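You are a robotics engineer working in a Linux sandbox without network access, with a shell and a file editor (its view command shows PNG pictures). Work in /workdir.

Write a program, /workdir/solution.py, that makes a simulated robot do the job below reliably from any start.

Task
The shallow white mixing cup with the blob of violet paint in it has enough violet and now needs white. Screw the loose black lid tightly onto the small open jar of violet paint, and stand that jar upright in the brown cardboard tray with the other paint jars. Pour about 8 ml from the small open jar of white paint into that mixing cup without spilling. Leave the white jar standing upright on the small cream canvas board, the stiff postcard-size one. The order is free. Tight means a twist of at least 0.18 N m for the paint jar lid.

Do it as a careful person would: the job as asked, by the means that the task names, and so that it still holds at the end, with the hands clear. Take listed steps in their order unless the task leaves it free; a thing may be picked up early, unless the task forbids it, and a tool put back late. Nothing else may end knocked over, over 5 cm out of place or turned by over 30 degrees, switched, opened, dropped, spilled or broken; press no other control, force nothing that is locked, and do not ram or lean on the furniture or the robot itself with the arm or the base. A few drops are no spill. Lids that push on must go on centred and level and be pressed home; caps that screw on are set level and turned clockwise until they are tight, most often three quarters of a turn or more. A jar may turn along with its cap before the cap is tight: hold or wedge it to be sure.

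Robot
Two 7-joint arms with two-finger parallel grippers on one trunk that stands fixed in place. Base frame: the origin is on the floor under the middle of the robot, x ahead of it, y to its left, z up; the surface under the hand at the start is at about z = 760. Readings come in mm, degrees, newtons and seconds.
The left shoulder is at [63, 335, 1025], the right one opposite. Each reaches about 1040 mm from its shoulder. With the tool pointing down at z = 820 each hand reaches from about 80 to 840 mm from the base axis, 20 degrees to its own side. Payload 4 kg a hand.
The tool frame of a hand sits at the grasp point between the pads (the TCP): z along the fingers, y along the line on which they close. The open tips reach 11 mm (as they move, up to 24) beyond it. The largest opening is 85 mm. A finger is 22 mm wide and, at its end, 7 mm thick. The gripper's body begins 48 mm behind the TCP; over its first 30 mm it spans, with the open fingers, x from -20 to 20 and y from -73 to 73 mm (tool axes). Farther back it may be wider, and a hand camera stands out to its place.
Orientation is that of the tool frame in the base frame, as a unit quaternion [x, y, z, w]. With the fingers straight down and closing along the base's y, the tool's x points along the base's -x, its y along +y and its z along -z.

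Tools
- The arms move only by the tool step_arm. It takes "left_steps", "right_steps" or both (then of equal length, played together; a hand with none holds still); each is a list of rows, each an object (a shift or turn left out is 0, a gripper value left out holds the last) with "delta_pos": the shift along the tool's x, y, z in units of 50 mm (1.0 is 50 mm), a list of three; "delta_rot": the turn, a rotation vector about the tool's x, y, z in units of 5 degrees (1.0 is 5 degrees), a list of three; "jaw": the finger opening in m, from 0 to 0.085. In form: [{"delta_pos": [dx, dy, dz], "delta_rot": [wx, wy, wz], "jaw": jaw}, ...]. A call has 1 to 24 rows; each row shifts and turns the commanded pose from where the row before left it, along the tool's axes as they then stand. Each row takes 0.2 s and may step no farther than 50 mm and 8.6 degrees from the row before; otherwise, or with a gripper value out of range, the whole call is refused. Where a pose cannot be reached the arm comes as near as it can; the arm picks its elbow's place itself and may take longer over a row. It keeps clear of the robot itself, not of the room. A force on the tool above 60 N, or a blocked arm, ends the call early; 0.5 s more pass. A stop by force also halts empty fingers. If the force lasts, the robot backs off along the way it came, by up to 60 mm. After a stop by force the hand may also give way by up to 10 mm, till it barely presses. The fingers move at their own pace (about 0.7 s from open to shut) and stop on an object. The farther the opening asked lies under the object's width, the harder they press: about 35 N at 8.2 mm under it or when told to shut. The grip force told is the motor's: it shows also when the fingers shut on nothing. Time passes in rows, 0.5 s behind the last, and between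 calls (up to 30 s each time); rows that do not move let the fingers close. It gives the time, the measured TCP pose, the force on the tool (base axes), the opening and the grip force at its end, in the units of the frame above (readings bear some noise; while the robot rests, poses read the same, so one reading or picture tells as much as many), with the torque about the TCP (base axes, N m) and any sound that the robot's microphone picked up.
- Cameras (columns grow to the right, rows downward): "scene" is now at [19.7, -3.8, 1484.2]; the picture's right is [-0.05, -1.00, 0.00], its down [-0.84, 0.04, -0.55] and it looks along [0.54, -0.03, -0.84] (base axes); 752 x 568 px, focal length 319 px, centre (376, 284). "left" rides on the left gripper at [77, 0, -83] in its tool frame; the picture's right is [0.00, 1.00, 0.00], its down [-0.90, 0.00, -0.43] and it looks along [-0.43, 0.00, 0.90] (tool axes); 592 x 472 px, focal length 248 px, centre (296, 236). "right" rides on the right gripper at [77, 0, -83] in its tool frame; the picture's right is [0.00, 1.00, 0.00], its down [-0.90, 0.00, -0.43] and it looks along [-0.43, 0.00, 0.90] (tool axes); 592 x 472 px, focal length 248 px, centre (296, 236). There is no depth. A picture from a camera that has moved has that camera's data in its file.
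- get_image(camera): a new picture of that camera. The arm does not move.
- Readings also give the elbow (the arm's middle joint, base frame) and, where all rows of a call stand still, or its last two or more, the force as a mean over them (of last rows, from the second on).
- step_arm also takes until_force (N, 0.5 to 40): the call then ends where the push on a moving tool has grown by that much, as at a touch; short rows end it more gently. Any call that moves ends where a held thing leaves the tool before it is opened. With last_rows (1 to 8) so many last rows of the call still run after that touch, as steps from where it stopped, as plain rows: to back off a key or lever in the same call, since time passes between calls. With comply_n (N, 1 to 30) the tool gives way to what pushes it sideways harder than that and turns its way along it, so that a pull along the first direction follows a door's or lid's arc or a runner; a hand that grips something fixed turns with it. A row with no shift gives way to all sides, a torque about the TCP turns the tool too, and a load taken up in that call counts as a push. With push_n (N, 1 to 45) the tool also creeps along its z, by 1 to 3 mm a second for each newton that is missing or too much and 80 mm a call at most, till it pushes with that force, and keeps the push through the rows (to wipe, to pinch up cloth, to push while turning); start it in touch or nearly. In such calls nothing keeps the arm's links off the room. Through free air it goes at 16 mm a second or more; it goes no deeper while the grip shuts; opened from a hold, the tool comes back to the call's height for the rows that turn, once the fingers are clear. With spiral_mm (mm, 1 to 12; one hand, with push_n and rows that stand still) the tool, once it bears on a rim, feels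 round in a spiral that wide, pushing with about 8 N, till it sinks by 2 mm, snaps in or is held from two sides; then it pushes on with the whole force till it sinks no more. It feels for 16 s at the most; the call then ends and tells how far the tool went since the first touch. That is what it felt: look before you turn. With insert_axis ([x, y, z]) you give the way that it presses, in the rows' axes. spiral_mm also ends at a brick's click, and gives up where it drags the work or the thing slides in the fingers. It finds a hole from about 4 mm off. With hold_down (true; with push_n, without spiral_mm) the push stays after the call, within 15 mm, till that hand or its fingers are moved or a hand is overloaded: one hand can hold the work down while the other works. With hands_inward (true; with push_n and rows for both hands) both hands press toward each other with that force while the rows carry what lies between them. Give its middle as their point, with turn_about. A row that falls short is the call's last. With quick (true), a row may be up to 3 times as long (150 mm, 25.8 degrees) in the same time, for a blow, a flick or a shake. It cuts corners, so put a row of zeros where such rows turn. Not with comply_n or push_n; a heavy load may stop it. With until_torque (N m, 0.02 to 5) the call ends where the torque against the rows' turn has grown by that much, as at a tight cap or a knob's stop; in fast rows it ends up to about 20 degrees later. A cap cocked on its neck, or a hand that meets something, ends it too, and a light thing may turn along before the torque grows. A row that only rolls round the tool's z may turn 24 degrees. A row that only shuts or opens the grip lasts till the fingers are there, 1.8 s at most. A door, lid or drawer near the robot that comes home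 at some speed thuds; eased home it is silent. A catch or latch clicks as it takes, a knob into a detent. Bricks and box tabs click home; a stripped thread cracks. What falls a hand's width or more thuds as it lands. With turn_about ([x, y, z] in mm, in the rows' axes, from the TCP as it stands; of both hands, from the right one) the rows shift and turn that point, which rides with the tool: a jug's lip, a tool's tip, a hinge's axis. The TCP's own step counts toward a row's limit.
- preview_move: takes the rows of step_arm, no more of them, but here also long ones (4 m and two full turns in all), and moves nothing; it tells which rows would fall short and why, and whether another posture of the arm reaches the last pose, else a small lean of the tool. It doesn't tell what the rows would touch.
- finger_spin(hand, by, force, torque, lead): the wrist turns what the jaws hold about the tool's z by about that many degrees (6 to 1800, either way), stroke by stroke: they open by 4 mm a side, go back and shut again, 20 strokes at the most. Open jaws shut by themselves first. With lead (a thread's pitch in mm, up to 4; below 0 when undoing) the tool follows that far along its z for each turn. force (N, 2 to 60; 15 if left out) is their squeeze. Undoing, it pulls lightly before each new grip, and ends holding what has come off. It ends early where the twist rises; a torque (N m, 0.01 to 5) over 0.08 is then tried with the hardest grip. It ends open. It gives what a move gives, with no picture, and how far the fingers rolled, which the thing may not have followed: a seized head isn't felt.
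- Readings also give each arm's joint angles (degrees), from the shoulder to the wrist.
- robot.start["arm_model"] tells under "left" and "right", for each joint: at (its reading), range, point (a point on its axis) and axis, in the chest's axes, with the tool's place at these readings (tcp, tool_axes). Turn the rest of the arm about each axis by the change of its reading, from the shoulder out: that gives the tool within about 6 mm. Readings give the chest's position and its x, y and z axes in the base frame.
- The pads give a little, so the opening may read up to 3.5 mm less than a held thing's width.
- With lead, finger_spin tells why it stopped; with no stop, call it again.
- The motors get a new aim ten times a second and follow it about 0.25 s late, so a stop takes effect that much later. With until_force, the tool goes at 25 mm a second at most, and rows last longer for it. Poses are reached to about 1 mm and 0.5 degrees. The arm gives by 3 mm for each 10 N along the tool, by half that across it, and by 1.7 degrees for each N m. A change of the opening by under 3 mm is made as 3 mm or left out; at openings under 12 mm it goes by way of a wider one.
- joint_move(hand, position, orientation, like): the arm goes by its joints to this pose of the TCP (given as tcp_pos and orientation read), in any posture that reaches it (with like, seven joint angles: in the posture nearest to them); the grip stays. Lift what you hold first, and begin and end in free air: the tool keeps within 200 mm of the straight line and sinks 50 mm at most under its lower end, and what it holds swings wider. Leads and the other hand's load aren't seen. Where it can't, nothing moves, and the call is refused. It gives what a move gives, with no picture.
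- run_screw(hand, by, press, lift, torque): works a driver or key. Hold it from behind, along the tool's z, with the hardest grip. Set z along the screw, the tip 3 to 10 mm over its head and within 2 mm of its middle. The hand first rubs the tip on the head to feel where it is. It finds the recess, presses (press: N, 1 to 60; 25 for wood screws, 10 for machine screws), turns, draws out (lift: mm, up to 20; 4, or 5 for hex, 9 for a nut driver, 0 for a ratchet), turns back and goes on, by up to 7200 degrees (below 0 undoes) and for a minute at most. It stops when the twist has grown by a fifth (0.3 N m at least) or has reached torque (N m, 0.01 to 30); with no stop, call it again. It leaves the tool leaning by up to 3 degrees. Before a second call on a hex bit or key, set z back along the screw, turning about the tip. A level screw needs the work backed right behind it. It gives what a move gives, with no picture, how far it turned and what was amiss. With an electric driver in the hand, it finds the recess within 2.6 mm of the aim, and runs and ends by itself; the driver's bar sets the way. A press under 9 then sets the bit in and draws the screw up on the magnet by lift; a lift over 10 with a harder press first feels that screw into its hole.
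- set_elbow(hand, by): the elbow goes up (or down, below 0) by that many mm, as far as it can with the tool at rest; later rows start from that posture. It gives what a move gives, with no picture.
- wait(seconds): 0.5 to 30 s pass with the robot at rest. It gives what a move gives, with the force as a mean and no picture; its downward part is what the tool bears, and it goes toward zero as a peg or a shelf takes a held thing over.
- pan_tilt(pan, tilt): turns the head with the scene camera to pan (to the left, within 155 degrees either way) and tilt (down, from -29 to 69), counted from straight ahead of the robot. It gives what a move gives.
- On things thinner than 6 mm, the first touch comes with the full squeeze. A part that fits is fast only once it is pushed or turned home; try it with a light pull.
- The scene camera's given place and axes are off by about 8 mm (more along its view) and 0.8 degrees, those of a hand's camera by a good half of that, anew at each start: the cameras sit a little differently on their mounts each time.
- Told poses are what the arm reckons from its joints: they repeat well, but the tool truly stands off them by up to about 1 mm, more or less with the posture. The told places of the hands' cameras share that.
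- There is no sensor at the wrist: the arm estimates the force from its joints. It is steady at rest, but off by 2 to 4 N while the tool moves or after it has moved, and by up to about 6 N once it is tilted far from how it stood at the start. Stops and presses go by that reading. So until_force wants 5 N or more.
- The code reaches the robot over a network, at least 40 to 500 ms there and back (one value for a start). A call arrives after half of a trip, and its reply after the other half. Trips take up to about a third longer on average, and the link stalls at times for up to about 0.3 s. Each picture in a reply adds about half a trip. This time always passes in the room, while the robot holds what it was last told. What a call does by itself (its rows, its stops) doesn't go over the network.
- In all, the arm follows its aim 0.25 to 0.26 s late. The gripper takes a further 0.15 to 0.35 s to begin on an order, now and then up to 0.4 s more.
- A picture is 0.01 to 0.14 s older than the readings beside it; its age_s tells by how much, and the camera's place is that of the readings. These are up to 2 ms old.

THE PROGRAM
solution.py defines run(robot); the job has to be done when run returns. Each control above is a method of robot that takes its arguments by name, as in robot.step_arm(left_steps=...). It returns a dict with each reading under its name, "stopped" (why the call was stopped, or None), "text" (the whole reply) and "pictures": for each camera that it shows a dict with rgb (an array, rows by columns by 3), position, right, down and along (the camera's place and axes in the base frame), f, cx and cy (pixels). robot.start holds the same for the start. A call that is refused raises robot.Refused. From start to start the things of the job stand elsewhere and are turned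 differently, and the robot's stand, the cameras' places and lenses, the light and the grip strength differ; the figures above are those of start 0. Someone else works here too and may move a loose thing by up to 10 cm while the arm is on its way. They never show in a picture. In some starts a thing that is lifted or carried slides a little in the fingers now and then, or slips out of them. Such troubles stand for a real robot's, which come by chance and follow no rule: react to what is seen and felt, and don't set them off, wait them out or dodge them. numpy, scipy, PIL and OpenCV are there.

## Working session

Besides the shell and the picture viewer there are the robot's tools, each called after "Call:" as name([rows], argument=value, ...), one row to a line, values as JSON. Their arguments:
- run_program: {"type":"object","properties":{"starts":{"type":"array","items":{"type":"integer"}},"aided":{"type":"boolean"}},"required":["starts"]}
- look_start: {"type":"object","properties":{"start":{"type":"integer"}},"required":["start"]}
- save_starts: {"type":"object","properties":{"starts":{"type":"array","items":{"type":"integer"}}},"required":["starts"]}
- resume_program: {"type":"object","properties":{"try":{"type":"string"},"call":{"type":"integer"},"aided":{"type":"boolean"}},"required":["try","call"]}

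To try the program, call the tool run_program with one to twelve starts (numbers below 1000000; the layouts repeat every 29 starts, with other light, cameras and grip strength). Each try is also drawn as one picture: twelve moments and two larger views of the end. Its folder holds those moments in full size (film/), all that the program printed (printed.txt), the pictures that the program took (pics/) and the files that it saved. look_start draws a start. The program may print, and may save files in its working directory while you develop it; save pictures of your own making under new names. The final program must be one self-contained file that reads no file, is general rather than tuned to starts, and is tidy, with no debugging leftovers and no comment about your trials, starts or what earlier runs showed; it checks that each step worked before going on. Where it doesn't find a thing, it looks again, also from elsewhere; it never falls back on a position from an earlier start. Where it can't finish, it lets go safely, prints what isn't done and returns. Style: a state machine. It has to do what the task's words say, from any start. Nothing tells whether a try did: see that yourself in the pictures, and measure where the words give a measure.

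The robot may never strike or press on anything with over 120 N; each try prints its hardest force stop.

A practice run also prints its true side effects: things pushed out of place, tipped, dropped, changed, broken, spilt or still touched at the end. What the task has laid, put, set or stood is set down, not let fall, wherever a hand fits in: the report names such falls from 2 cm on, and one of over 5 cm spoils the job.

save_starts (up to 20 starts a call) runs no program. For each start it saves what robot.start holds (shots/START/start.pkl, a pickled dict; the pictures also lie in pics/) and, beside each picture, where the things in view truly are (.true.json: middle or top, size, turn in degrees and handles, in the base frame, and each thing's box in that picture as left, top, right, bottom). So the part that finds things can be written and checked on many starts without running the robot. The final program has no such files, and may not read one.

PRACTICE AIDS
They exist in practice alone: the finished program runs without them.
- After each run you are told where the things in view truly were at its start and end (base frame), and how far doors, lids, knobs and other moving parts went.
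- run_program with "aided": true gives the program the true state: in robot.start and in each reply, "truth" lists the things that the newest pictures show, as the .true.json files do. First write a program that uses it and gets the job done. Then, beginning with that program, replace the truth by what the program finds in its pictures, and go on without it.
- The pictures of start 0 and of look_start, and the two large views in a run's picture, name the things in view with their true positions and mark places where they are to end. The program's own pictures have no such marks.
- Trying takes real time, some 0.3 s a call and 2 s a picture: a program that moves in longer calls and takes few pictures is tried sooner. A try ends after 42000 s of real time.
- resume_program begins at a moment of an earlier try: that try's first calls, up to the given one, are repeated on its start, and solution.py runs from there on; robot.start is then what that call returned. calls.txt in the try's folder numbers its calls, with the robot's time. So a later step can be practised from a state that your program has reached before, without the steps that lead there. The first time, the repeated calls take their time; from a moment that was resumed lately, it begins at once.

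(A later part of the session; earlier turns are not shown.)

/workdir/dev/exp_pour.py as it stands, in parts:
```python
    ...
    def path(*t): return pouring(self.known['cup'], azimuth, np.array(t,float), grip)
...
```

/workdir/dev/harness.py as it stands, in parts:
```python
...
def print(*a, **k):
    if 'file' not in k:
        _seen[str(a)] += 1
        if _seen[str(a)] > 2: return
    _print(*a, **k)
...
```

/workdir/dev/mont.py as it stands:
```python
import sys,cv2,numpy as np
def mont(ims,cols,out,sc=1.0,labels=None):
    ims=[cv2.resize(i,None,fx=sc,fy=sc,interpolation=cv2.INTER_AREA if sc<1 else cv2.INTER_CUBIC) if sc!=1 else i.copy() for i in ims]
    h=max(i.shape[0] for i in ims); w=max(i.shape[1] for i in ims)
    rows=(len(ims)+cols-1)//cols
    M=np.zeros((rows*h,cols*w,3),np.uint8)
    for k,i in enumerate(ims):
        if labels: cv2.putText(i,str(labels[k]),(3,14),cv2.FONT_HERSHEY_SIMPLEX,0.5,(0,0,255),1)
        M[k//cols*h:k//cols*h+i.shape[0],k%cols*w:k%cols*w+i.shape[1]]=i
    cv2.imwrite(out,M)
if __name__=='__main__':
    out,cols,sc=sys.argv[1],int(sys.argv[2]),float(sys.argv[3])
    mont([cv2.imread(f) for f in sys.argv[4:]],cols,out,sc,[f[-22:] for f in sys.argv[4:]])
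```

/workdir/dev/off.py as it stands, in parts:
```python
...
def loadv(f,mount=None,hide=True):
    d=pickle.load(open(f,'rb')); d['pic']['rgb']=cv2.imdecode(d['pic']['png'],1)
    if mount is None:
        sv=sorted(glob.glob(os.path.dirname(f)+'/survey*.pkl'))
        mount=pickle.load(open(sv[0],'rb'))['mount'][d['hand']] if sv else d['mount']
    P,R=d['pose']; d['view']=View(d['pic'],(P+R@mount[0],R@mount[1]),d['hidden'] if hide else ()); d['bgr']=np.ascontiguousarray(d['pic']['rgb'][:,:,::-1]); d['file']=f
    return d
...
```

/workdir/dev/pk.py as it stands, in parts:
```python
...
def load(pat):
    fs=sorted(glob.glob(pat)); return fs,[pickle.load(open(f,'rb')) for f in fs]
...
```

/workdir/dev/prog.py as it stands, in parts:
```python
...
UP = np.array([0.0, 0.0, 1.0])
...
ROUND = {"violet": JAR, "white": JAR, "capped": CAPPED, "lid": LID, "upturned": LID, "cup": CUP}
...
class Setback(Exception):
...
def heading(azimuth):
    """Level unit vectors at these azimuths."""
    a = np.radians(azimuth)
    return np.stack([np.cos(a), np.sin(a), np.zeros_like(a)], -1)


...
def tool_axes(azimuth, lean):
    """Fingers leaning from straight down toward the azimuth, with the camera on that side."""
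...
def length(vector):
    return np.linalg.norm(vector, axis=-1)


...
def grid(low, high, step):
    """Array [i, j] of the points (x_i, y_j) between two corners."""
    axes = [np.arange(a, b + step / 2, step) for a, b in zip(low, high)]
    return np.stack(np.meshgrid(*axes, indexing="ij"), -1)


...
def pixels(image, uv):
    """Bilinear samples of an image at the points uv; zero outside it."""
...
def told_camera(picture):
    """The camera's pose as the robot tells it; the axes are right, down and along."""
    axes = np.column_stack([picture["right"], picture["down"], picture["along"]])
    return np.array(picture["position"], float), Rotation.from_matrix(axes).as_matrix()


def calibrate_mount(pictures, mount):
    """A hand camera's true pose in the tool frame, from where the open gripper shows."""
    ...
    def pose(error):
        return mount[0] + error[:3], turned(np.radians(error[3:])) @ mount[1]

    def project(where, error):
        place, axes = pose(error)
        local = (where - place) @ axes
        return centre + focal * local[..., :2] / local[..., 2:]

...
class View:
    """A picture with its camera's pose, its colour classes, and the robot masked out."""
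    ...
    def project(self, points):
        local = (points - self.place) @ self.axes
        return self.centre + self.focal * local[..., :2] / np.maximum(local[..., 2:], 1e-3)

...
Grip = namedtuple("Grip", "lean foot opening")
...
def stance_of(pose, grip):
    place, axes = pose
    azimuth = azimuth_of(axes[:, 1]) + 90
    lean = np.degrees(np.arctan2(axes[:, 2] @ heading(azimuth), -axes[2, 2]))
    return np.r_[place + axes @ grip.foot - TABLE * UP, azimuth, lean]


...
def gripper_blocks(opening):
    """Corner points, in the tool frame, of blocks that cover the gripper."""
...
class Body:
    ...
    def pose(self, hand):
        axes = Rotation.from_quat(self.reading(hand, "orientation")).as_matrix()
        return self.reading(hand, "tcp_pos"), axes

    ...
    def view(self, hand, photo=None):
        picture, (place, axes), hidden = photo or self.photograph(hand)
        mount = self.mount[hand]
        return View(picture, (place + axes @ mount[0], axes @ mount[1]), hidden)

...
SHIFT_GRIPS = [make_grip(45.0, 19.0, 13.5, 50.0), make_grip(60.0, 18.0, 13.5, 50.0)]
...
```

View /tmp/a.png

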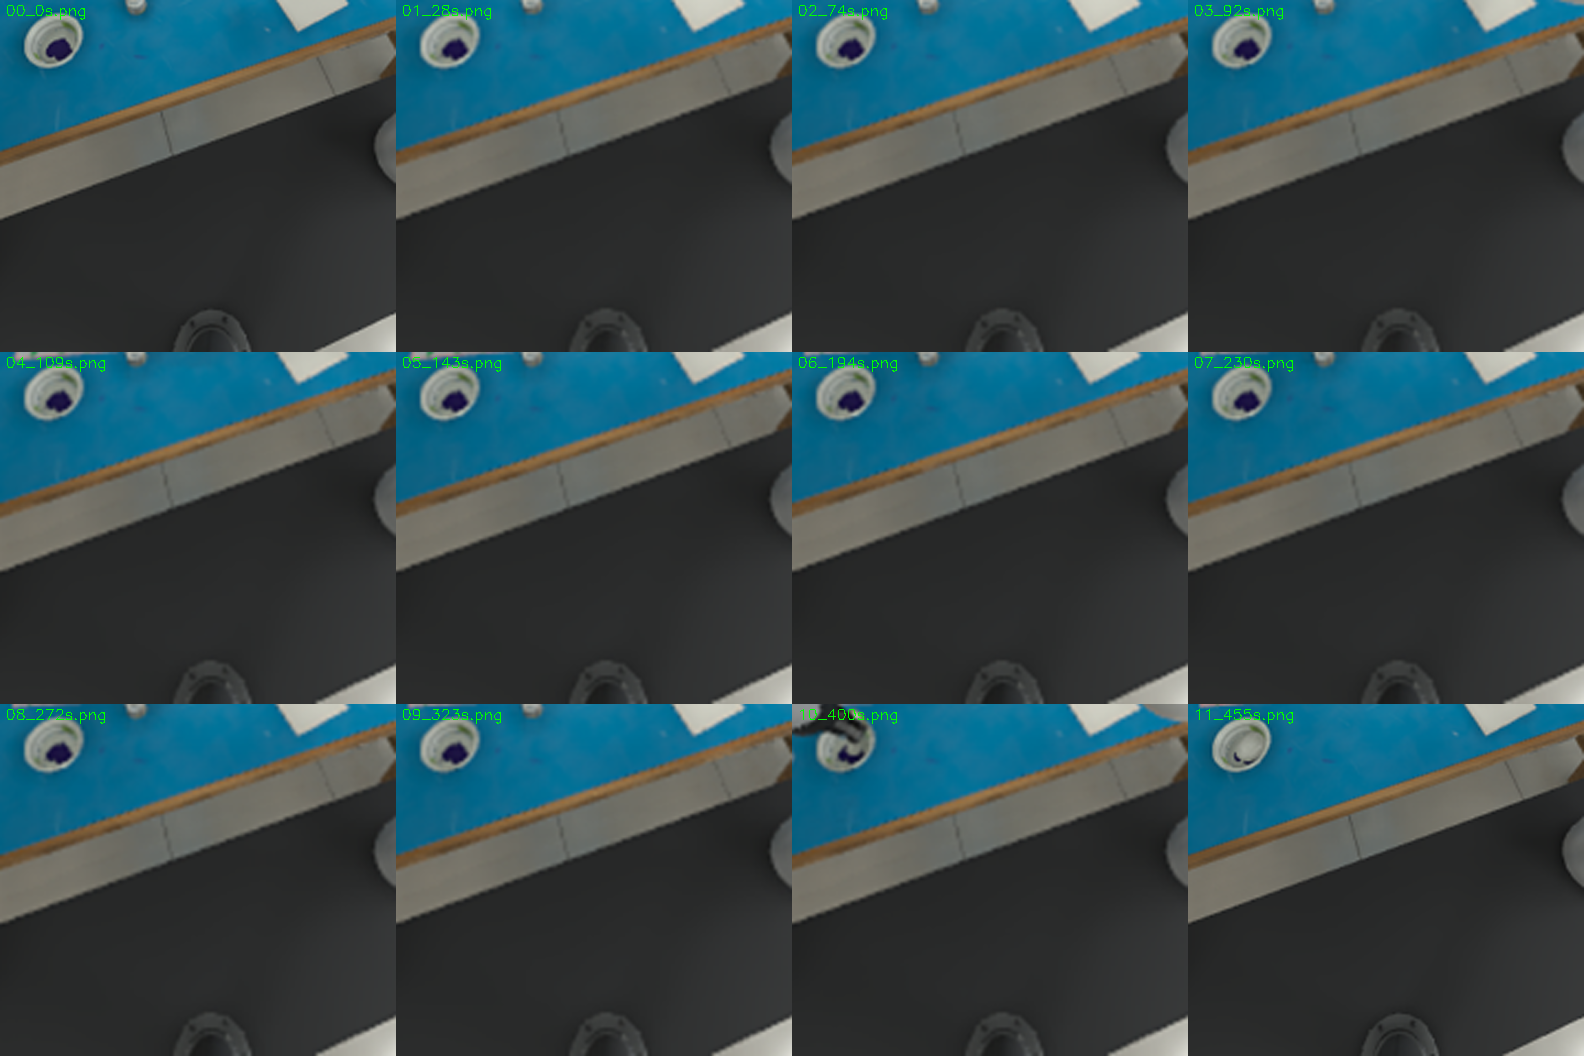

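View /tmp/b.png

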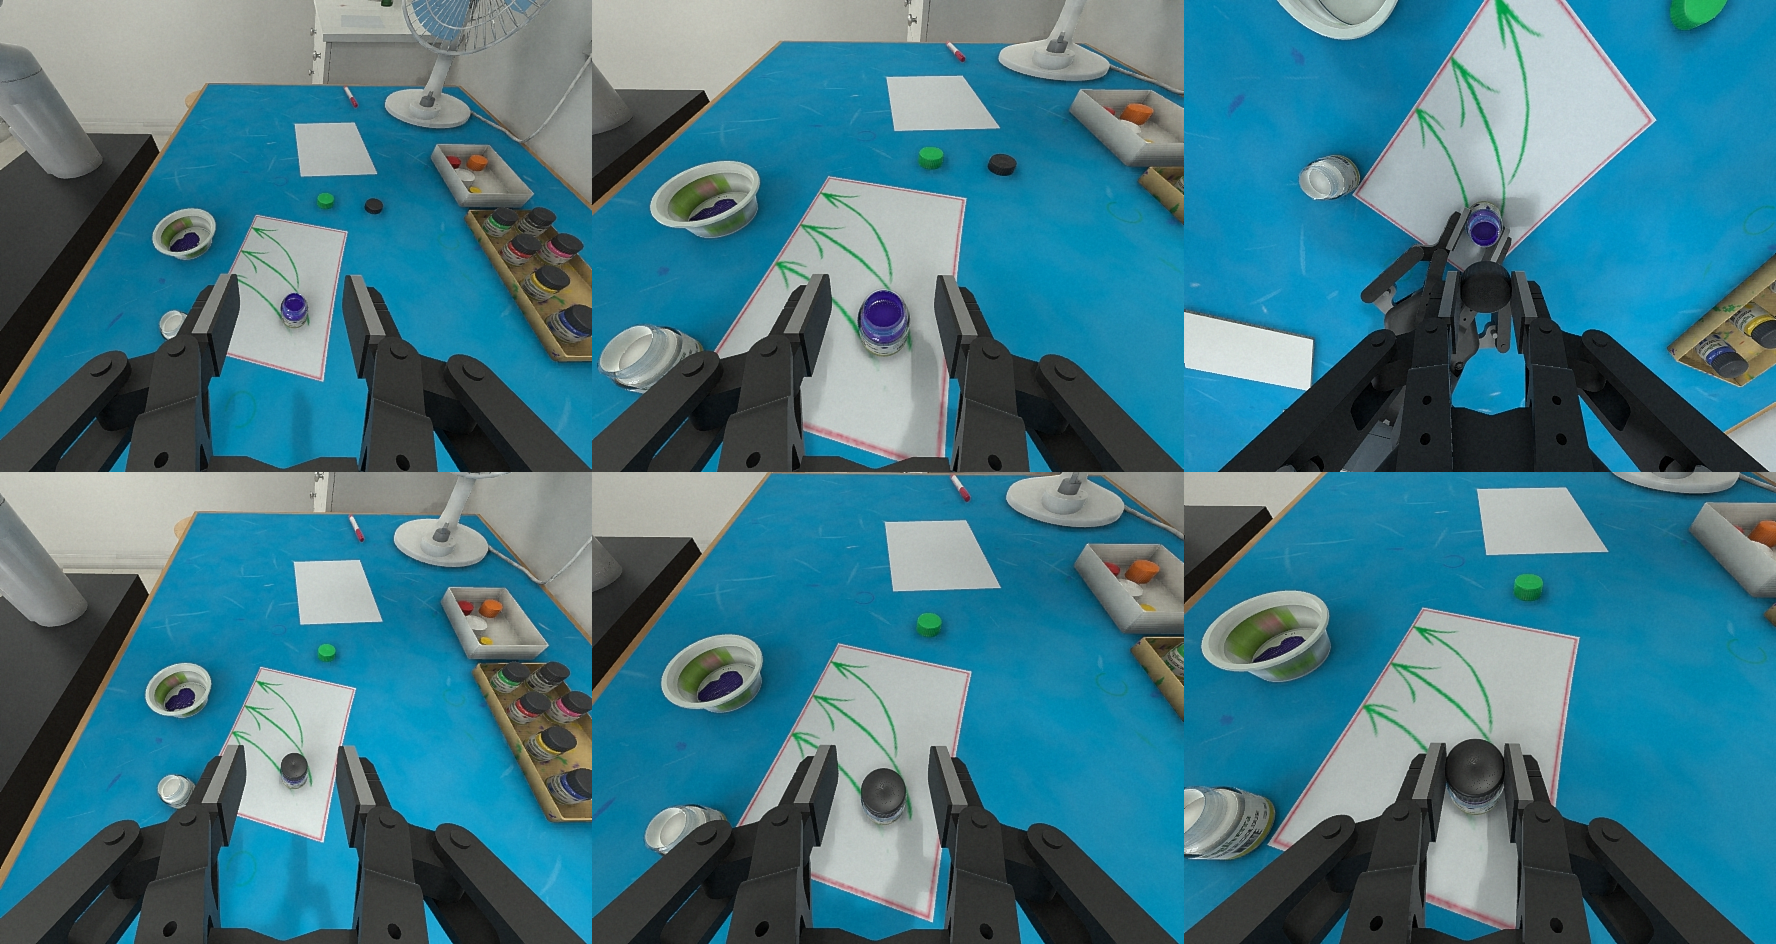

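```bash
cd /workdir && python3 - <<'E'
import cv2,numpy as np,glob,json
P='runs/019_start1009/pics/'
N=('022_right','028_right','030_right','040_right','043_right','045_right')
ims=[cv2.imread(P+n+'.png') for n in N]
for n in N: print(n,json.load(open(P+n+'.json')))
cv2.imwrite('/tmp/b.png',np.vstack([np.hstack(ims[:3]),np.hstack(ims[3:])]))
E
```

```text
022_right {'position': [769.3, -150.0, 1116.0], 'right': [-0.0043, -1.0, -0.0004], 'down': [-0.9981, 0.0043, 0.0614], 'along': [-0.0613, 0.0007, -0.9981], 'f': 247.9, 'cx': 296.0, 'cy': 236.0, 'age_s': 0.033}
028_right {'position': [676.6, -102.7, 1062.9], 'right': [0.6446, -0.7646, -0.0028], 'down': [-0.722, -0.6075, -0.3312], 'along': [0.2514, 0.2155, -0.9436], 'f': 247.9, 'cx': 296.0, 'cy': 236.0, 'age_s': 0.013}
030_right {'position': [712.9, -73.0, 947.8], 'right': [0.6381, -0.7699, 0.004], 'down': [-0.7251, -0.6026, -0.3334], 'along': [0.2591, 0.2097, -0.9428], 'f': 247.9, 'cx': 296.0, 'cy': 236.0, 'age_s': 0.029}
040_right {'position': [712.4, -73.0, 901.8], 'right': [0.6442, -0.7648, -0.0054], 'down': [-0.7211, -0.605, -0.3375], 'along': [0.2548, 0.2213, -0.9413], 'f': 247.9, 'cx': 296.0, 'cy': 236.0, 'age_s': 0.032}
043_right {'position': [711.4, -72.8, 916.4], 'right': [0.6445, -0.7646, 0.0016], 'down': [-0.7186, -0.6064, -0.3405], 'along': [0.2612, 0.2184, -0.9403], 'f': 247.9, 'cx': 296.0, 'cy': 236.0, 'age_s': 0.026}
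045_right {'position': [514.2, -12.8, 917.4], 'right': [0.9401, -0.3409, -0.0018], 'down': [-0.322, -0.8863, -0.3329], 'along': [0.1118, 0.3135, -0.943], 'f': 247.9, 'cx': 296.0, 'cy': 236.0, 'age_s': 0.032}
```

View /tmp/b.png

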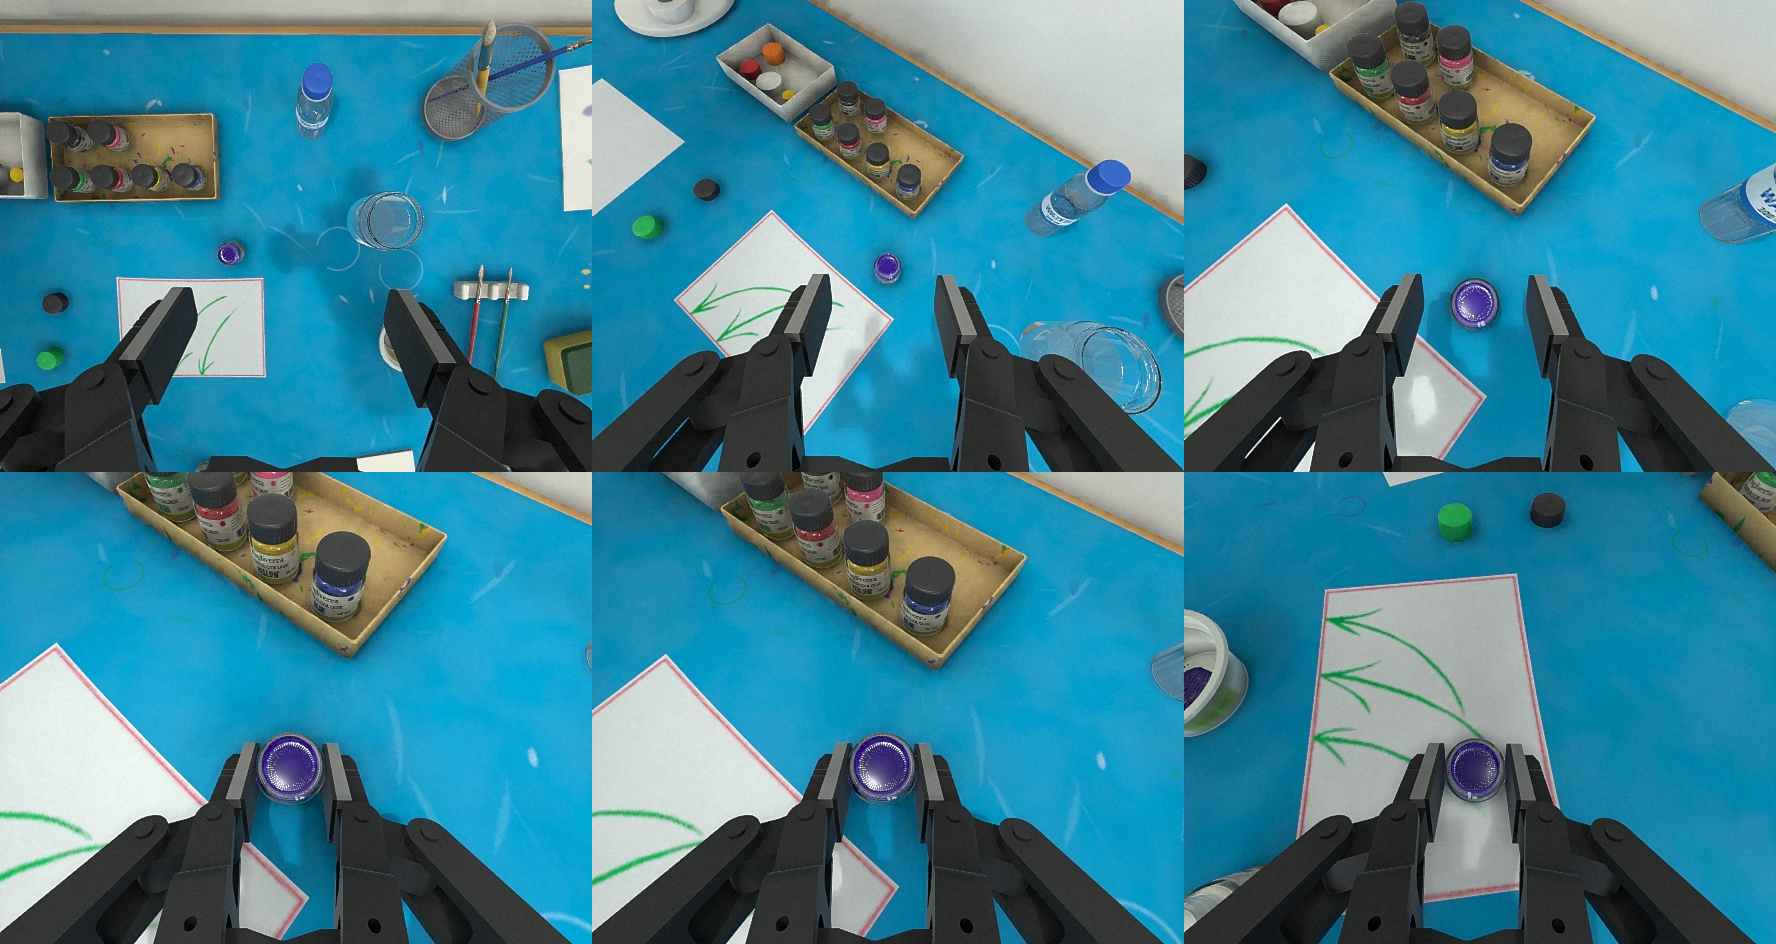

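```bash
cd /workdir && cat dev/slips.py; python3 dev/slips.py 008 009 010 011 012 013 014 015 016 017 018 2>&1 | cut -c1-220 | tail -70; cat dev/off.py; cat dev/t_slide.py
```

```text
import re,sys,glob,numpy as np
for f in sorted(sum([glob.glob(f'runs/{r}_*/log.txt') for r in sys.argv[1:]],[])):
    prev=None;n=0;state=''
    for l in open(f):
        if l.startswith('STATE'): state=l.split()[1]
        if 'SETBACK' in l and 'slipped' in l: print(f.split('/')[1],state,'call',n,'OUT',last[:70]); prev=None;n=0
        if not l.startswith('   .'): continue
        last=re.sub(r' step_','',l[5:])
        m=re.search(r'HELD (\w+) \[(.*?)\] (\S+)',l)
        if not m:
            if ' wait ' not in l and state not in('take_lid','seat_lid'): prev=None;n=0
            continue
        d=np.array(eval(m[2])); n+=1
        if prev is None or prev[0]!=m[1]: prev=(m[1],np.zeros(3)); n=1
        if 4<np.linalg.norm(d-prev[1])<200: print(f.split('/')[1],state,'call',n,m[1],prev[1],d,m[3],last[:70])
        prev=(m[1],d)
011_start2 take_lid call 0 OUT 107.6 l 13  [599.7, 190.4, 146.3, 119.9, -0.1] w 0.0 30.1 F [-0.5, 0.3
012_start0 take_lid call 1 lid [0. 0. 0.] [  61.    -4.1 -144.5] 7 167.4 l 13  [600.9, 241.4, 145.8, 19.6, 0.6] w 0.0 28.4 F [0.4, 1.0, -
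012_start0 take_lid call 1 OUT 167.4 l 13  [600.9, 241.4, 145.8, 19.6, 0.6] w 0.0 28.4 F [0.4, 1.0, -
012_start0 stow_capped call 2 capped [ 2.6  0.9 -0.5] [-32. -30. -15.] 0 480.6 r 11  [606.0, -33.9, 15.0, 1.9, 58.0] w 0.0 25.5 F [1.0, -0.9, 0
012_start0 stow_capped call 2 OUT 480.6 r 11  [606.0, -33.9, 15.0, 1.9, 58.0] w 0.0 25.5 F [1.0, -0.9, 0
012_start22 stow_capped call 1 capped [0. 0. 0.] [ -0.7   1.6 -35.8] 0 332.6 r 3  [644.7, 67.8, 35.8, 60.0, 58.0] w 0.0 24.4 F [-2.7, 1.5, 0.
012_start22 stow_capped call 1 OUT 332.6 r 3  [644.7, 67.8, 35.8, 60.0, 58.0] w 0.0 24.4 F [-2.7, 1.5, 0.
013_start8 pour call 2 white [-0.2 -1.5  0.5] [ -0.3  -1.9 -15.1] 0 108.2 l 2  [436.9, 167.7, 15.1, 269.9, 62.2] w 31.2 14.7 F [1.5, 1.6, 
014_start4 pour call 1 white [0. 0. 0.] [ -2.6   0.1 -29.6] 1 94.2 l 5  [268.6, 158.8, 54.6, 240.0, 62.2] w 24.3 26.5 F [-0.8, 0.3, 
015_start37 stow_capped call 2 capped [-1.5 -0.6 -0.1] [ -4.8  -0.7 -14.9] 0 442.2 l 5  [570.8, -81.3, 14.9, 0.0, 45.0] w 28.8 36.1 F [-0.4, -0.1, 
015_start37 recover call 5 capped [ -4.8  -0.9 -15.4] [-5.5 -1.1 -2.6] 0 448.0 l 2  [694.5, -32.0, 22.6, -0.3, 45.0] w 28.8 35.8 F [-0.9, 0.1, 
015_start43 stow_capped call 4 capped [ 1.7 -0.1 -1.9] [  4.7  14.7 -76.2] 90 290.6 l 6  [850.0, -84.6, 75.2, -9.9, 57.9] w 0.0 32.0 F [3.4, -0.4, 1
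015_start43 stow_capped call 4 OUT 290.6 l 6  [850.0, -84.6, 75.2, -9.9, 57.9] w 0.0 32.0 F [3.4, -0.4, 1
015_start43 pour call 2 white [-1.3  0.2  0.1] [  1.8  -0.2 -15.3] 0 1005.1 l 14  [361.3, 250.3, 15.3, 230.3, 52.0] w 30.4 44.1 F [0.2, -1.
015_start51 pour call 4 white [-2.6  0.6 -1.3] [ 23.9  30.  -57.8] 90 457.0 l 6  [540.1, 26.8, 54.7, 239.7, 52.0] w 0.0 24.7 F [-0.5, -0.3, 
015_start51 pour call 4 OUT 457.0 l 6  [540.1, 26.8, 54.7, 239.7, 52.0] w 0.0 24.7 F [-0.5, -0.3, 
015_start57 shift_jar call 1 violet [0. 0. 0.] [  0.9  -0.1 -15. ] 0 347.5 r 2  [517.9, -97.9, 15.0, 90.0, 45.2] w 30.5 33.0 F [-1.6, 0.5, 
016_start67 take_lid call 1 lid [0. 0. 0.] [ -2.   -3.3 -15.1] 1 174.9 l 2  [646.8, 189.7, 15.1, 20.0, -0.2] w 27.2 1.6 F [-0.4, 0.2, -
016_start67 take_lid call 2 lid [ -2.   -3.3 -15.1] [  1.9   1.5 -15.3] 0 176.3 l 11  [644.8, 184.9, 15.3, 20.1, -0.2] w 0.0 28.5 F [-0.1, -0.3,
016_start67 take_lid call 2 OUT 176.3 l 11  [644.8, 184.9, 15.3, 20.1, -0.2] w 0.0 28.5 F [-0.1, -0.3,
016_start71 stow_capped call 1 capped [0. 0. 0.] [ -1.3  -7.5 -34.9] 0 582.7 l 3  [501.1, 91.9, 34.9, 60.0, 52.1] w 0.0 18.7 F [-2.0, -1.4, 3
016_start71 stow_capped call 1 OUT 582.7 l 3  [501.1, 91.9, 34.9, 60.0, 52.1] w 0.0 18.7 F [-2.0, -1.4, 3
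017_start2 turn_lid_over call 4 upturned [-2.1 -0.1  0. ] [-0.2 -0.1 12.2] 90 241.1 l 13  [598.9, 179.1, 15.8, 90.0, -35.2] w 28.8 36.8 F [0.7, -1.0
017_start2 turn_lid_over call 5 upturned [-0.2 -0.1 12.2] [  1.7   1.4 -15.4] 180 242.2 l 2  [600.4, 180.0, 15.5, 90.0, -38.8] w 0.0 29.7 F [1.7, 0.5, 0
017_start2 turn_lid_over call 5 OUT 242.2 l 2  [600.4, 180.0, 15.5, 90.0, -38.8] w 0.0 29.7 F [1.7, 0.5, 0
017_start2 turn_lid_over call 4 upturned [-1.5 -0.2  0.8] [ 0.7  0.2 11.8] 90 358.6 l 13  [600.1, 180.2, 15.2, 89.9, -35.3] w 28.8 36.7 F [2.3, 0.9,
017_start2 turn_lid_over call 1 lid [0. 0. 0.] [1.  0.5 9.4] 90 373.2 l 2  [599.5, 179.9, 15.6, 90.0, 54.8] w 29.5 36.7 F [-1.7, 0.2, 
017_start2 turn_lid_over call 2 lid [1.  0.5 9.4] [-0.1  0.8 -0. ] 1 376.6 l 13  [599.8, 181.2, 20.0, 90.0, -34.6] w 29.2 36.9 F [0.0, 0.6,
018_start5 take_lid call 2 lid [ 2.6  0.5 -0.3] [ 62.2 -31.4 -15.5] 0 159.4 l 12  [523.5, -22.2, 16.3, 96.2, 0.2] w 0.0 13.2 F [-2.0, 0.1, 1
018_start5 take_lid call 2 OUT 159.4 l 12  [523.5, -22.2, 16.3, 96.2, 0.2] w 0.0 13.2 F [-2.0, 0.1, 1
018_start5 stow_capped call 1 capped [0. 0. 0.] [-1.2  0.4 -5.9] 0 462.3 l 2  [482.2, -141.5, 14.9, -0.1, 57.9] w 29.2 0.4 F [0.3, 0.3, 0
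018_start5 stow_capped call 3 capped [-0.8  1.3 -6.8] [ -2.    4.1 -57.8] 0 468.5 l 5  [653.2, 3.9, 57.8, 20.0, 58.1] w 0.0 18.5 F [-1.6, 1.5, 1.4
018_start5 stow_capped call 3 OUT 468.5 l 5  [653.2, 3.9, 57.8, 20.0, 58.1] w 0.0 18.5 F [-1.6, 1.5, 1.4
"""offline helpers: exec the program, load logged views"""
import pickle,glob,sys,os,time
sys.path.insert(0,'/workdir/dev')
from mont import mont
os.system('cat /workdir/src/[a-z]_*.py > /workdir/dev/prog.py')
exec(open('/workdir/dev/prog.py').read())
N=dict(tray='paint tray',cup='mixing cup',board='postcard-size canvas board',violet='violet paint jar',capped='violet paint jar',lid='paint jar lid',white='white paint jar')
def loadv(f,mount=None,hide=True):
    d=pickle.load(open(f,'rb')); d['pic']['rgb']=cv2.imdecode(d['pic']['png'],1)
    if mount is None:
        sv=sorted(glob.glob(os.path.dirname(f)+'/survey*.pkl'))
        mount=pickle.load(open(sv[0],'rb'))['mount'][d['hand']] if sv else d['mount']
    P,R=d['pose']; d['view']=View(d['pic'],(P+R@mount[0],R@mount[1]),d['hidden'] if hide else ()); d['bgr']=np.ascontiguousarray(d['pic']['rgb'][:,:,::-1]); d['file']=f
    return d
def survey_views(run): return [loadv(f) for f in sorted(glob.glob(run+'/v*_survey.pkl'))[:6]]
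def true_of(d,kind):
    c=[t for t in d['all'].values() if t['name']==N[kind]]
    if not c: return None
    t=c[0]; p=np.array(t.get('centre',t.get('top')))
    return np.r_[p[:2],t['yaw']] if kind in BOXES else p[:2]
def draw(d,pts,height=0,col=(0,0,255),sc=1,img=None,off=(0,0)):
    img=d['bgr'] if img is None else img
    for u in d['view'].project(at_height(pts,height)).reshape(-1,2):
        cv2.circle(img,tuple(np.clip((u-off+.5)*sc-.5,-99,9999).round().astype(int).tolist()),1 if sc>1 else 0,col,-1)
def mapimg(h,paper,known={}):
    im=cv2.applyColorMap(np.clip(h*2,0,255).astype(np.uint8),cv2.COLORMAP_JET); im[h==0]=30; im[paper&(h==0)]=140
    for k,p in known.items(): im[abs(beyond_edge(k,p,CELLS))<3]=255
    return np.ascontiguousarray(im[::-1,::-1][:200,30:270])
exec(open('/workdir/dev/off.py').read())
def slide_of(first, now, kind, grip):
    radius, top = ROUND[kind][-1]
    spots = grid((-16, -16, top), (16, 16, top), 1.0).reshape(-1, 3)
    spots = spots[length(spots[:, :2]) < radius + 2]
    shifts = grid((-8, 0, -33), (8, 0, 0), 1.0).reshape(-1, 1, 3)
    def pattern(view, pose, points):
        points = pose[0] + (grip.foot + points @ tool_axes(0.0, grip.lean)) @ pose[1].T
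        light = pixels(np.log(view.rgb.sum(2) + 0.1), view.project(points))
        light = light - light.mean(-1, keepdims=True)
        return light / (length(light)[..., None] + 1e-6)
    match = pattern(*now, spots + shifts) @ pattern(*first, spots)
    return shifts[match.argmax(), 0], match.max(), match[(shifts[:,0]**2).sum(1)<=2].max()
for run in sorted(glob.glob('runs/01[345]_*')):
    ref=None; o=[]
    for f in sorted(glob.glob(run+'/v*.pkl')):
        if any(s in f for s in('survey','take_','hold_jar','seat')): ref=None; continue
        d=loadv(f,hide=False); k=d['holds'][d['hand']]
        if k not in('white','capped','violet'): ref=None; continue
        g=Grip(*d['grip'])
        if abs(d['stance'][4]-g.lean)>5: continue
        if ref is None: ref=(d['view'],d['pose']); o.append('| '+k[0]); continue
        s,m,m0=slide_of(ref,(d['view'],d['pose']),k,g); o.append(f'{s[0]:.0f},{s[2]:.0f}:{m*100:.0f}'+(f'({m0*100:.0f})' if m-m0>.01 else ''))
    print(run[5:],*o)
```

```bash
cd /workdir && cat > dev/raw.py <<'E'
exec(open('/workdir/dev/off.py').read())
import json
TOLD=(np.array([77,0,-83.]),Rotation.from_matrix(np.column_stack([[0,1,0],[-.902,0,-.431],[-.431,0,.902]])).as_matrix())
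def rawpic(run,name):
    p=json.load(open(f'/workdir/runs/{run}/pics/{name}.json')); p['rgb']=cv2.imread(f'/workdir/runs/{run}/pics/{name}.png')[:,:,::-1].copy(); return p
def rawmount(run,hand):
    fs=sorted(os.path.basename(f)[:-4] for f in glob.glob(f'/workdir/runs/{run}/pics/*_{hand}.png'))[:4]
    return calibrate_mount([rawpic(run,f) for f in fs],TOLD)
def rawview(run,name,mount,width=None):
    p=rawpic(run,name); cam=told_camera(p); axes=cam[1]@TOLD[1].T; pose=cam[0]-axes@TOLD[0],axes
    hid=[pose[0]+b@axes.T for b in gripper_blocks(width)] if width else []
    return View(p,(pose[0]+axes@mount[0],axes@mount[1]),hid),pose
E
cat > /tmp/t.py <<'E'
exec(open('/workdir/dev/raw.py').read())
run='019_start1009'; m=rawmount(run,'right'); print(m[0])
V={n:rawview(run,n+'_right',m) for n in('040','043','045')}
def prof(before, after, kind, grip):
    radius, top = ROUND[kind][-1]
    spots = grid((-16, -16, top), (16, 16, top), 1.0).reshape(-1, 3)
    spots = spots[length(spots[:, :2]) < radius + 2]
    shifts = grid((-8, 0, -33), (8, 0, 0), 1.0).reshape(-1, 1, 3)
    def pattern(view, pose, points):
        points = pose[0] + (grip.foot + points @ tool_axes(0.0, grip.lean)) @ pose[1].T
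        light = pixels(np.log(view.rgb.sum(2) + 0.1), view.project(points))
        light = light - light.mean(-1, keepdims=True)
        return light / (length(light)[..., None] + 1e-6)
    match = pattern(*after, spots + shifts) @ pattern(*before, spots)
    print(shifts[match.argmax(),0],match.max(),match.reshape(17,34).max(0).round(2))
g=SHIFT_GRIPS[0]
for n in V: print(stance_of(V[n][1],g).round(1))
prof(V['040'],V['043'],'violet',g); prof(V['043'],V['045'],'violet',g)
ims=[cv2.resize(np.ascontiguousarray((V[n][0].rgb[240:360,230:350,::-1]*255).astype(np.uint8)),None,fx=4,fy=4,interpolation=cv2.INTER_CUBIC) for n in V]
cv2.imwrite('/tmp/a.png',np.hstack(ims))
E
python3 /tmp/t.py
```

```text
[ 74.98442683   2.15655815 -75.33375011]
[ 7.23e+02 -6.31e+01  2.00e-01  4.01e+01  4.53e+01]
[722.9 -63.4  14.8  40.1  45.4]
[5.186e+02 2.000e-01 1.570e+01 7.010e+01 4.500e+01]
[0. 0. 0.] 0.98672056 [0.48 0.49 0.49 0.48 0.47 0.47 0.47 0.48 0.5  0.51 0.53 0.53 0.53 0.52
 0.51 0.52 0.52 0.53 0.56 0.59 0.58 0.55 0.53 0.57 0.59 0.57 0.59 0.67
 0.73 0.75 0.8  0.9  0.96 0.99]
[-8.  0. -2.] 0.2577052 [0.19 0.19 0.19 0.2  0.2  0.2  0.2  0.2  0.2  0.2  0.2  0.2  0.21 0.21
 0.21 0.21 0.22 0.22 0.22 0.22 0.22 0.22 0.22 0.22 0.22 0.22 0.22 0.23
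 0.24 0.25 0.26 0.26 0.26 0.26]
```

View /tmp/a.png

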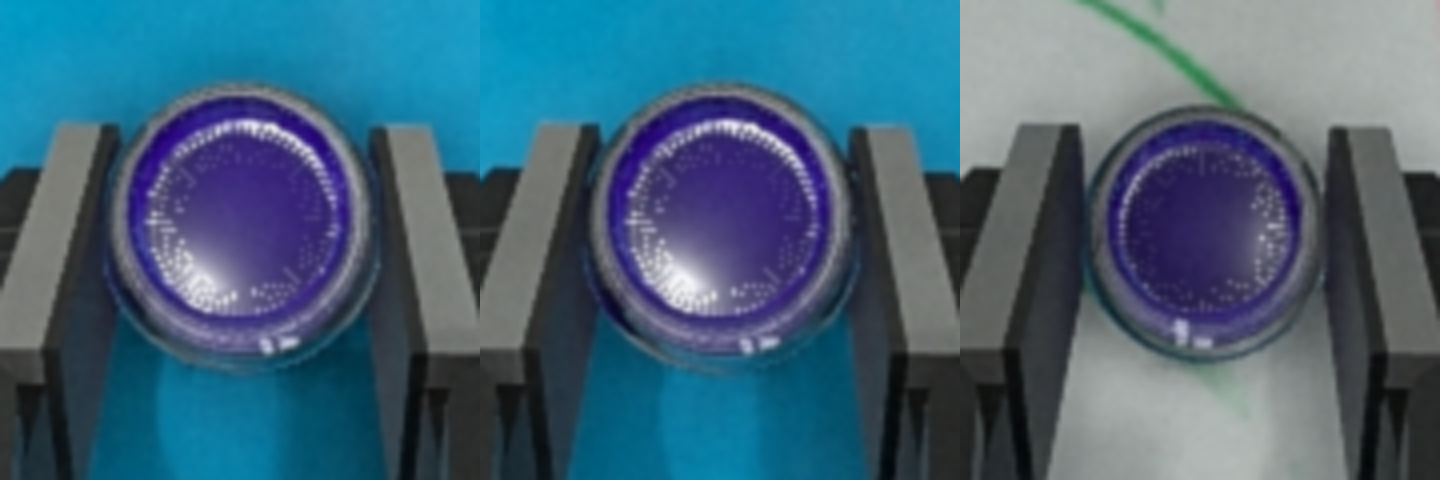

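```bash
cd /workdir && cat > dev/pairs.py <<'E'
exec(open('/workdir/dev/raw.py').read())
out=[]
def small(v):
    w=View.__new__(View); w.__dict__.update(place=v.place,axes=v.axes,focal=v.focal,centre=v.centre-(200,200),rgb=v.rgb[200:420,200:400].copy(),tone=v.tone[200:420,200:400].copy(),level=v.level); return w.__dict__
for run in sorted(glob.glob('runs/01[2-8]_*')):
    ref=None
    for f in sorted(glob.glob(run+'/v*.pkl')):
        if any(s in f for s in('survey','seat')): ref=None; continue
        d=loadv(f,hide=False); k=d['holds'][d['hand']]
        if k not in('white','capped','violet'): ref=None; continue
        g=Grip(*d['grip'])
        if abs(d['stance'][4]-g.lean)>5: continue
        t=[t for t in d['truth'] if t['name']==N[k]]
        if not t: continue
        sink=d['pose'][0][2]-t[0]['centre'][2]
        cur=(small(d['view']),d['pose'],sink,f)
        if ref is not None and length(ref[1][0]-d['pose'][0])>3: out.append(dict(a=ref[:2],b=cur[:2],kind=k,grip=tuple(g),true=sink-ref[2],name=f[5:-4]))
        ref=cur
run='019_start1009'; m=rawmount(run,'right'); V={n:rawview(run,n+'_right',m) for n in('043','045')}
out.append(dict(a=(small(V['043'][0]),V['043'][1]),b=(small(V['045'][0]),V['045'][1]),kind='violet',grip=tuple(SHIFT_GRIPS[0]),true=15.,name=run))
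pickle.dump(out,open('dev/pairs.pkl','wb')); print(len(out),Counter(o['kind'] for o in out),[(o['name'],o['kind'],round(o['true'],1)) for o in out if abs(o['true'])>4])
E
python3 dev/pairs.py; ls runs/019_start1008/pics | grep png | tr '\n' ' '
```

```text
295 Counter({'white': 169, 'capped': 92, 'violet': 34}) [('015_start37/v031_stow_capped', 'capped', np.float64(14.7)), ('015_start43/v071_pour', 'white', np.float64(15.5)), ('018_start5/v034_stow_capped', 'capped', np.float64(6.2)), ('019_start1009', 'violet', 15.0)]
000_left.png 000_right.png 000_scene.png 006_left.png 009_left.png 011_left.png 016_right.png 019_right.png 021_right.png 028_right.png 030_right.png 041_right.png 057_right.png 061_right.png 068_right.png 072_left.png 074_left.png 082_left.png 091_left.png 103_left.png 179_right.png 181_right.png 186_right.png 188_right.png 190_right.png 191_right.png 194_right.png 195_right.png 202_right.png 207_right.png 209_right.png 215_right.png 217_right.png 219_right.png 229_left.png 232_left.png 234_left.png 237_right.png 240_right.png 242_right.png 247_left.png 249_left.png 257_left.png 259_left.png 261_left.png 262_left.png 264_left.png 265_left.png 267_left.png 272_left.png 276_left.png 280_left.png 285_left.png 288_left.png 290_left.png 291_left.png 293_left.png 294_left.png 300_left.png 
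```

```bash
cd /workdir && cat > dev/t_slide2.py <<'E'
exec(open('/workdir/dev/off.py').read())
D=pickle.load(open('dev/pairs.pkl','rb'))
def mk(d): v=View.__new__(View); v.__dict__.update(d); return v
shifts = grid((-8, 0, -33), (8, 0, 12), 1.0).reshape(-1, 1, 3)
def samp(img,view,pose,grip,points):
    return pixels(img,view.project(pose[0] + (grip.foot + points @ tool_axes(0.0, grip.lean)) @ pose[1].T))
def polar(kind,extra,step=1.0,n=24,r0=2):
    radius, top = ROUND[kind][-1]
    r=np.arange(r0,radius+extra,step); return (r[:,None,None]*heading(np.arange(n)*360/n)+top*UP).reshape(-1,3),len(r)
def unit(x):
    return x/(length(x)[...,None]+1e-6)
def v1(a,b,kind,g):
    radius, top = ROUND[kind][-1]
    spots = grid((-16, -16, top), (16, 16, top), 1.0).reshape(-1, 3); spots = spots[length(spots[:, :2]) < radius + 2]
    def p(v,pose,pts):
        l=samp(np.log(v.rgb.sum(2)+.1),v,pose,g,pts); return unit(l-l.mean(-1,keepdims=True))
    return p(*b,spots+shifts)@p(*a,spots)
def radial(extra,soft,img,r0=6):
    def f(a,b,kind,g):
        spots,n=polar(kind,extra,.75,r0=r0)
        def p(v,pose,pts):
            im=np.log(v.rgb+.03) if img=='log' else v.tone if img=='tone' else np.log(v.rgb.sum(2)+.1)[...,None]*(1,0.)
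            l=samp(im.astype(np.float32),v,pose,g,pts); l=l.reshape(*l.shape[:-2],n,24,-1)
            d=np.diff(l,axis=-3); d=d/(length(d)[...,None]+soft)
            return unit(d.reshape(*d.shape[:-3],-1))
        return p(*b,spots+shifts)@p(*a,spots)
    return f
V={'v1':v1,'log2/.1':radial(2.5,.1,'log'),'log2/.3':radial(2.5,.3,'log'),'log4/.3':radial(4,.3,'log'),'grey2/.1':radial(2.5,.1,'grey'),'grey2/.3':radial(2.5,.3,'grey'),'tone2/.05':radial(2.5,.05,'tone'),'tone3/.1':radial(3.5,.1,'tone')}
if __name__=='__main__':
  for name,f in V.items():
    R=[]
    for d in D:
        m=f((mk(d['a'][0]),d['a'][1]),(mk(d['b'][0]),d['b'][1]),d['kind'],Grip(*d['grip']))
        s=-shifts[m.argmax(),0,2]; near=abs(shifts[:,0,2]+d['true'])<=4; far=abs(shifts[:,0,2]+d['true'])>7
        R.append((s-d['true'],m[near].max(),m[far].max()))
    R=np.array(R); K=np.array([d['kind'] for d in D]); pos=np.array([abs(d['true'])>4 for d in D])
    print(name,*[f"{k}: wrong {(abs(R[K==k,0])>5).sum()} true-match {np.percentile(R[K==k,1],[0,5,50]).round(2)} margin {np.percentile(R[K==k,1]-R[K==k,2],[0,5,50]).round(2)}" for k in('white','capped','violet')],'pos '+str(R[pos].round(2).tolist()),sep='\n   ')
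E
python3 dev/t_slide2.py
```

```text
v1
   white: wrong 16 true-match [0.25 0.4  0.84] margin [-0.24 -0.03  0.09]
   capped: wrong 0 true-match [0.58 0.72 0.94] margin [0.01 0.02 0.09]
   violet: wrong 3 true-match [0.08 0.17 0.96] margin [-0.12 -0.08  0.28]
   pos [[4.29, 0.9, 0.89], [-3.5, 0.86, 0.8], [0.82, 0.97, 0.91], [-25.0, 0.22, 0.29]]
log2/.1
   white: wrong 1 true-match [0.29 0.48 0.8 ] margin [-0.03  0.12  0.25]
   capped: wrong 0 true-match [0.52 0.61 0.82] margin [0.03 0.1  0.23]
   violet: wrong 0 true-match [0.47 0.65 0.95] margin [0.16 0.31 0.47]
   pos [[1.29, 0.67, 0.64], [0.5, 0.81, 0.58], [-0.18, 0.91, 0.78], [-2.0, 0.47, 0.2]]
log2/.3
   white: wrong 2 true-match [0.29 0.49 0.8 ] margin [-0.04  0.12  0.25]
   capped: wrong 0 true-match [0.52 0.63 0.84] margin [0.03 0.15 0.28]
   violet: wrong 0 true-match [0.53 0.69 0.96] margin [0.16 0.32 0.46]
   pos [[1.29, 0.61, 0.58], [0.5, 0.82, 0.57], [-0.18, 0.91, 0.75], [-2.0, 0.53, 0.2]]
log4/.3
   white: wrong 2 true-match [0.37 0.48 0.78] margin [-0.01  0.15  0.3 ]
   capped: wrong 0 true-match [0.55 0.62 0.82] margin [0.07 0.18 0.31]
   violet: wrong 0 true-match [0.43 0.72 0.95] margin [0.28 0.33 0.53]
   pos [[-0.71, 0.55, 0.49], [-2.5, 0.79, 0.53], [-0.18, 0.86, 0.63], [-2.0, 0.43, 0.15]]
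grey2/.1
   white: wrong 0 true-match [0.37 0.52 0.85] margin [0.04 0.14 0.31]
   capped: wrong 0 true-match [0.57 0.69 0.88] margin [0.04 0.14 0.3 ]
   violet: wrong 0 true-match [0.47 0.62 0.95] margin [0.18 0.3  0.52]
   pos [[1.29, 0.7, 0.66], [-3.5, 0.78, 0.45], [-0.18, 0.89, 0.76], [2.0, 0.47, 0.2]]
grey2/.3
   white: wrong 0 true-match [0.43 0.55 0.87] margin [0.06 0.15 0.33]
   capped: wrong 0 true-match [0.59 0.71 0.9 ] margin [0.06 0.18 0.35]
   violet: wrong 0 true-match [0.52 0.65 0.96] margin [0.19 0.3  0.5 ]
   pos [[1.29, 0.67, 0.6], [-3.5, 0.79, 0.43], [-0.18, 0.89, 0.7], [-2.0, 0.52, 0.22]]
tone2/.05
   white: wrong 4 true-match [0.27 0.51 0.76] margin [-0.11  0.11  0.21]
   capped: wrong 4 true-match [0.24 0.35 0.78] margin [-0.02  0.03  0.25]
   violet: wrong 0 true-match [0.59 0.74 0.97] margin [0.17 0.29 0.42]
   pos [[1.29, 0.5, 0.47], [-3.5, 0.85, 0.65], [-0.18, 0.92, 0.74], [-2.0, 0.59, 0.23]]
tone3/.1
   white: wrong 5 true-match [0.29 0.47 0.76] margin [-0.05  0.12  0.25]
   capped: wrong 1 true-match [0.23 0.35 0.79] margin [-0.01  0.09  0.28]
   violet: wrong 0 true-match [0.53 0.77 0.97] margin [0.29 0.31 0.46]
   pos [[0.29, 0.41, 0.34], [-3.5, 0.83, 0.59], [-0.18, 0.88, 0.62], [-2.0, 0.53, 0.23]]
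```

```bash
cd /workdir && ls runs/019_start1005/pics | grep png | head -50 | tr '\n' ' '; cat > dev/rawshow.py <<'E'
import sys,cv2,numpy as np,glob
run=sys.argv[1]; ims=[]
for n in sys.argv[2:]:
    f=glob.glob(f'/workdir/runs/{run}/pics/{int(n):03d}_[lr]*.png')[0]; im=cv2.imread(f); cv2.putText(im,f.split('/')[-1],(5,15),0,.5,(0,255,0),1); ims.append(im)
n=3 if len(ims)>4 else 2
while len(ims)%n: ims.append(ims[0]*0)
cv2.imwrite('/tmp/a.png',np.vstack([np.hstack(ims[i:i+n]) for i in range(0,len(ims),n)]))
E
python3 dev/rawshow.py 019_start1005 $(ls runs/019_start1005/pics | grep png | sed -n '10,12p;17,19p' | cut -c1-3)
```

```text
000_left.png 000_right.png 000_scene.png 006_left.png 009_left.png 011_left.png 015_right.png 018_right.png 020_right.png 026_right.png 028_right.png 040_left.png 043_left.png 045_left.png 049_right.png 052_right.png 054_right.png 060_right.png 062_right.png 072_left.png 075_left.png 077_left.png 081_right.png 084_right.png 086_right.png 091_right.png 093_right.png 103_left.png 106_left.png 108_left.png 112_right.png 114_right.png 117_right.png 122_right.png 124_right.png 133_right.png 135_right.png 137_right.png 146_right.png 148_right.png 156_right.png 159_left.png 161_left.png 168_left.png 174_left.png 257_left.png 259_left.png 264_left.png 266_left.png 268_left.png 
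```

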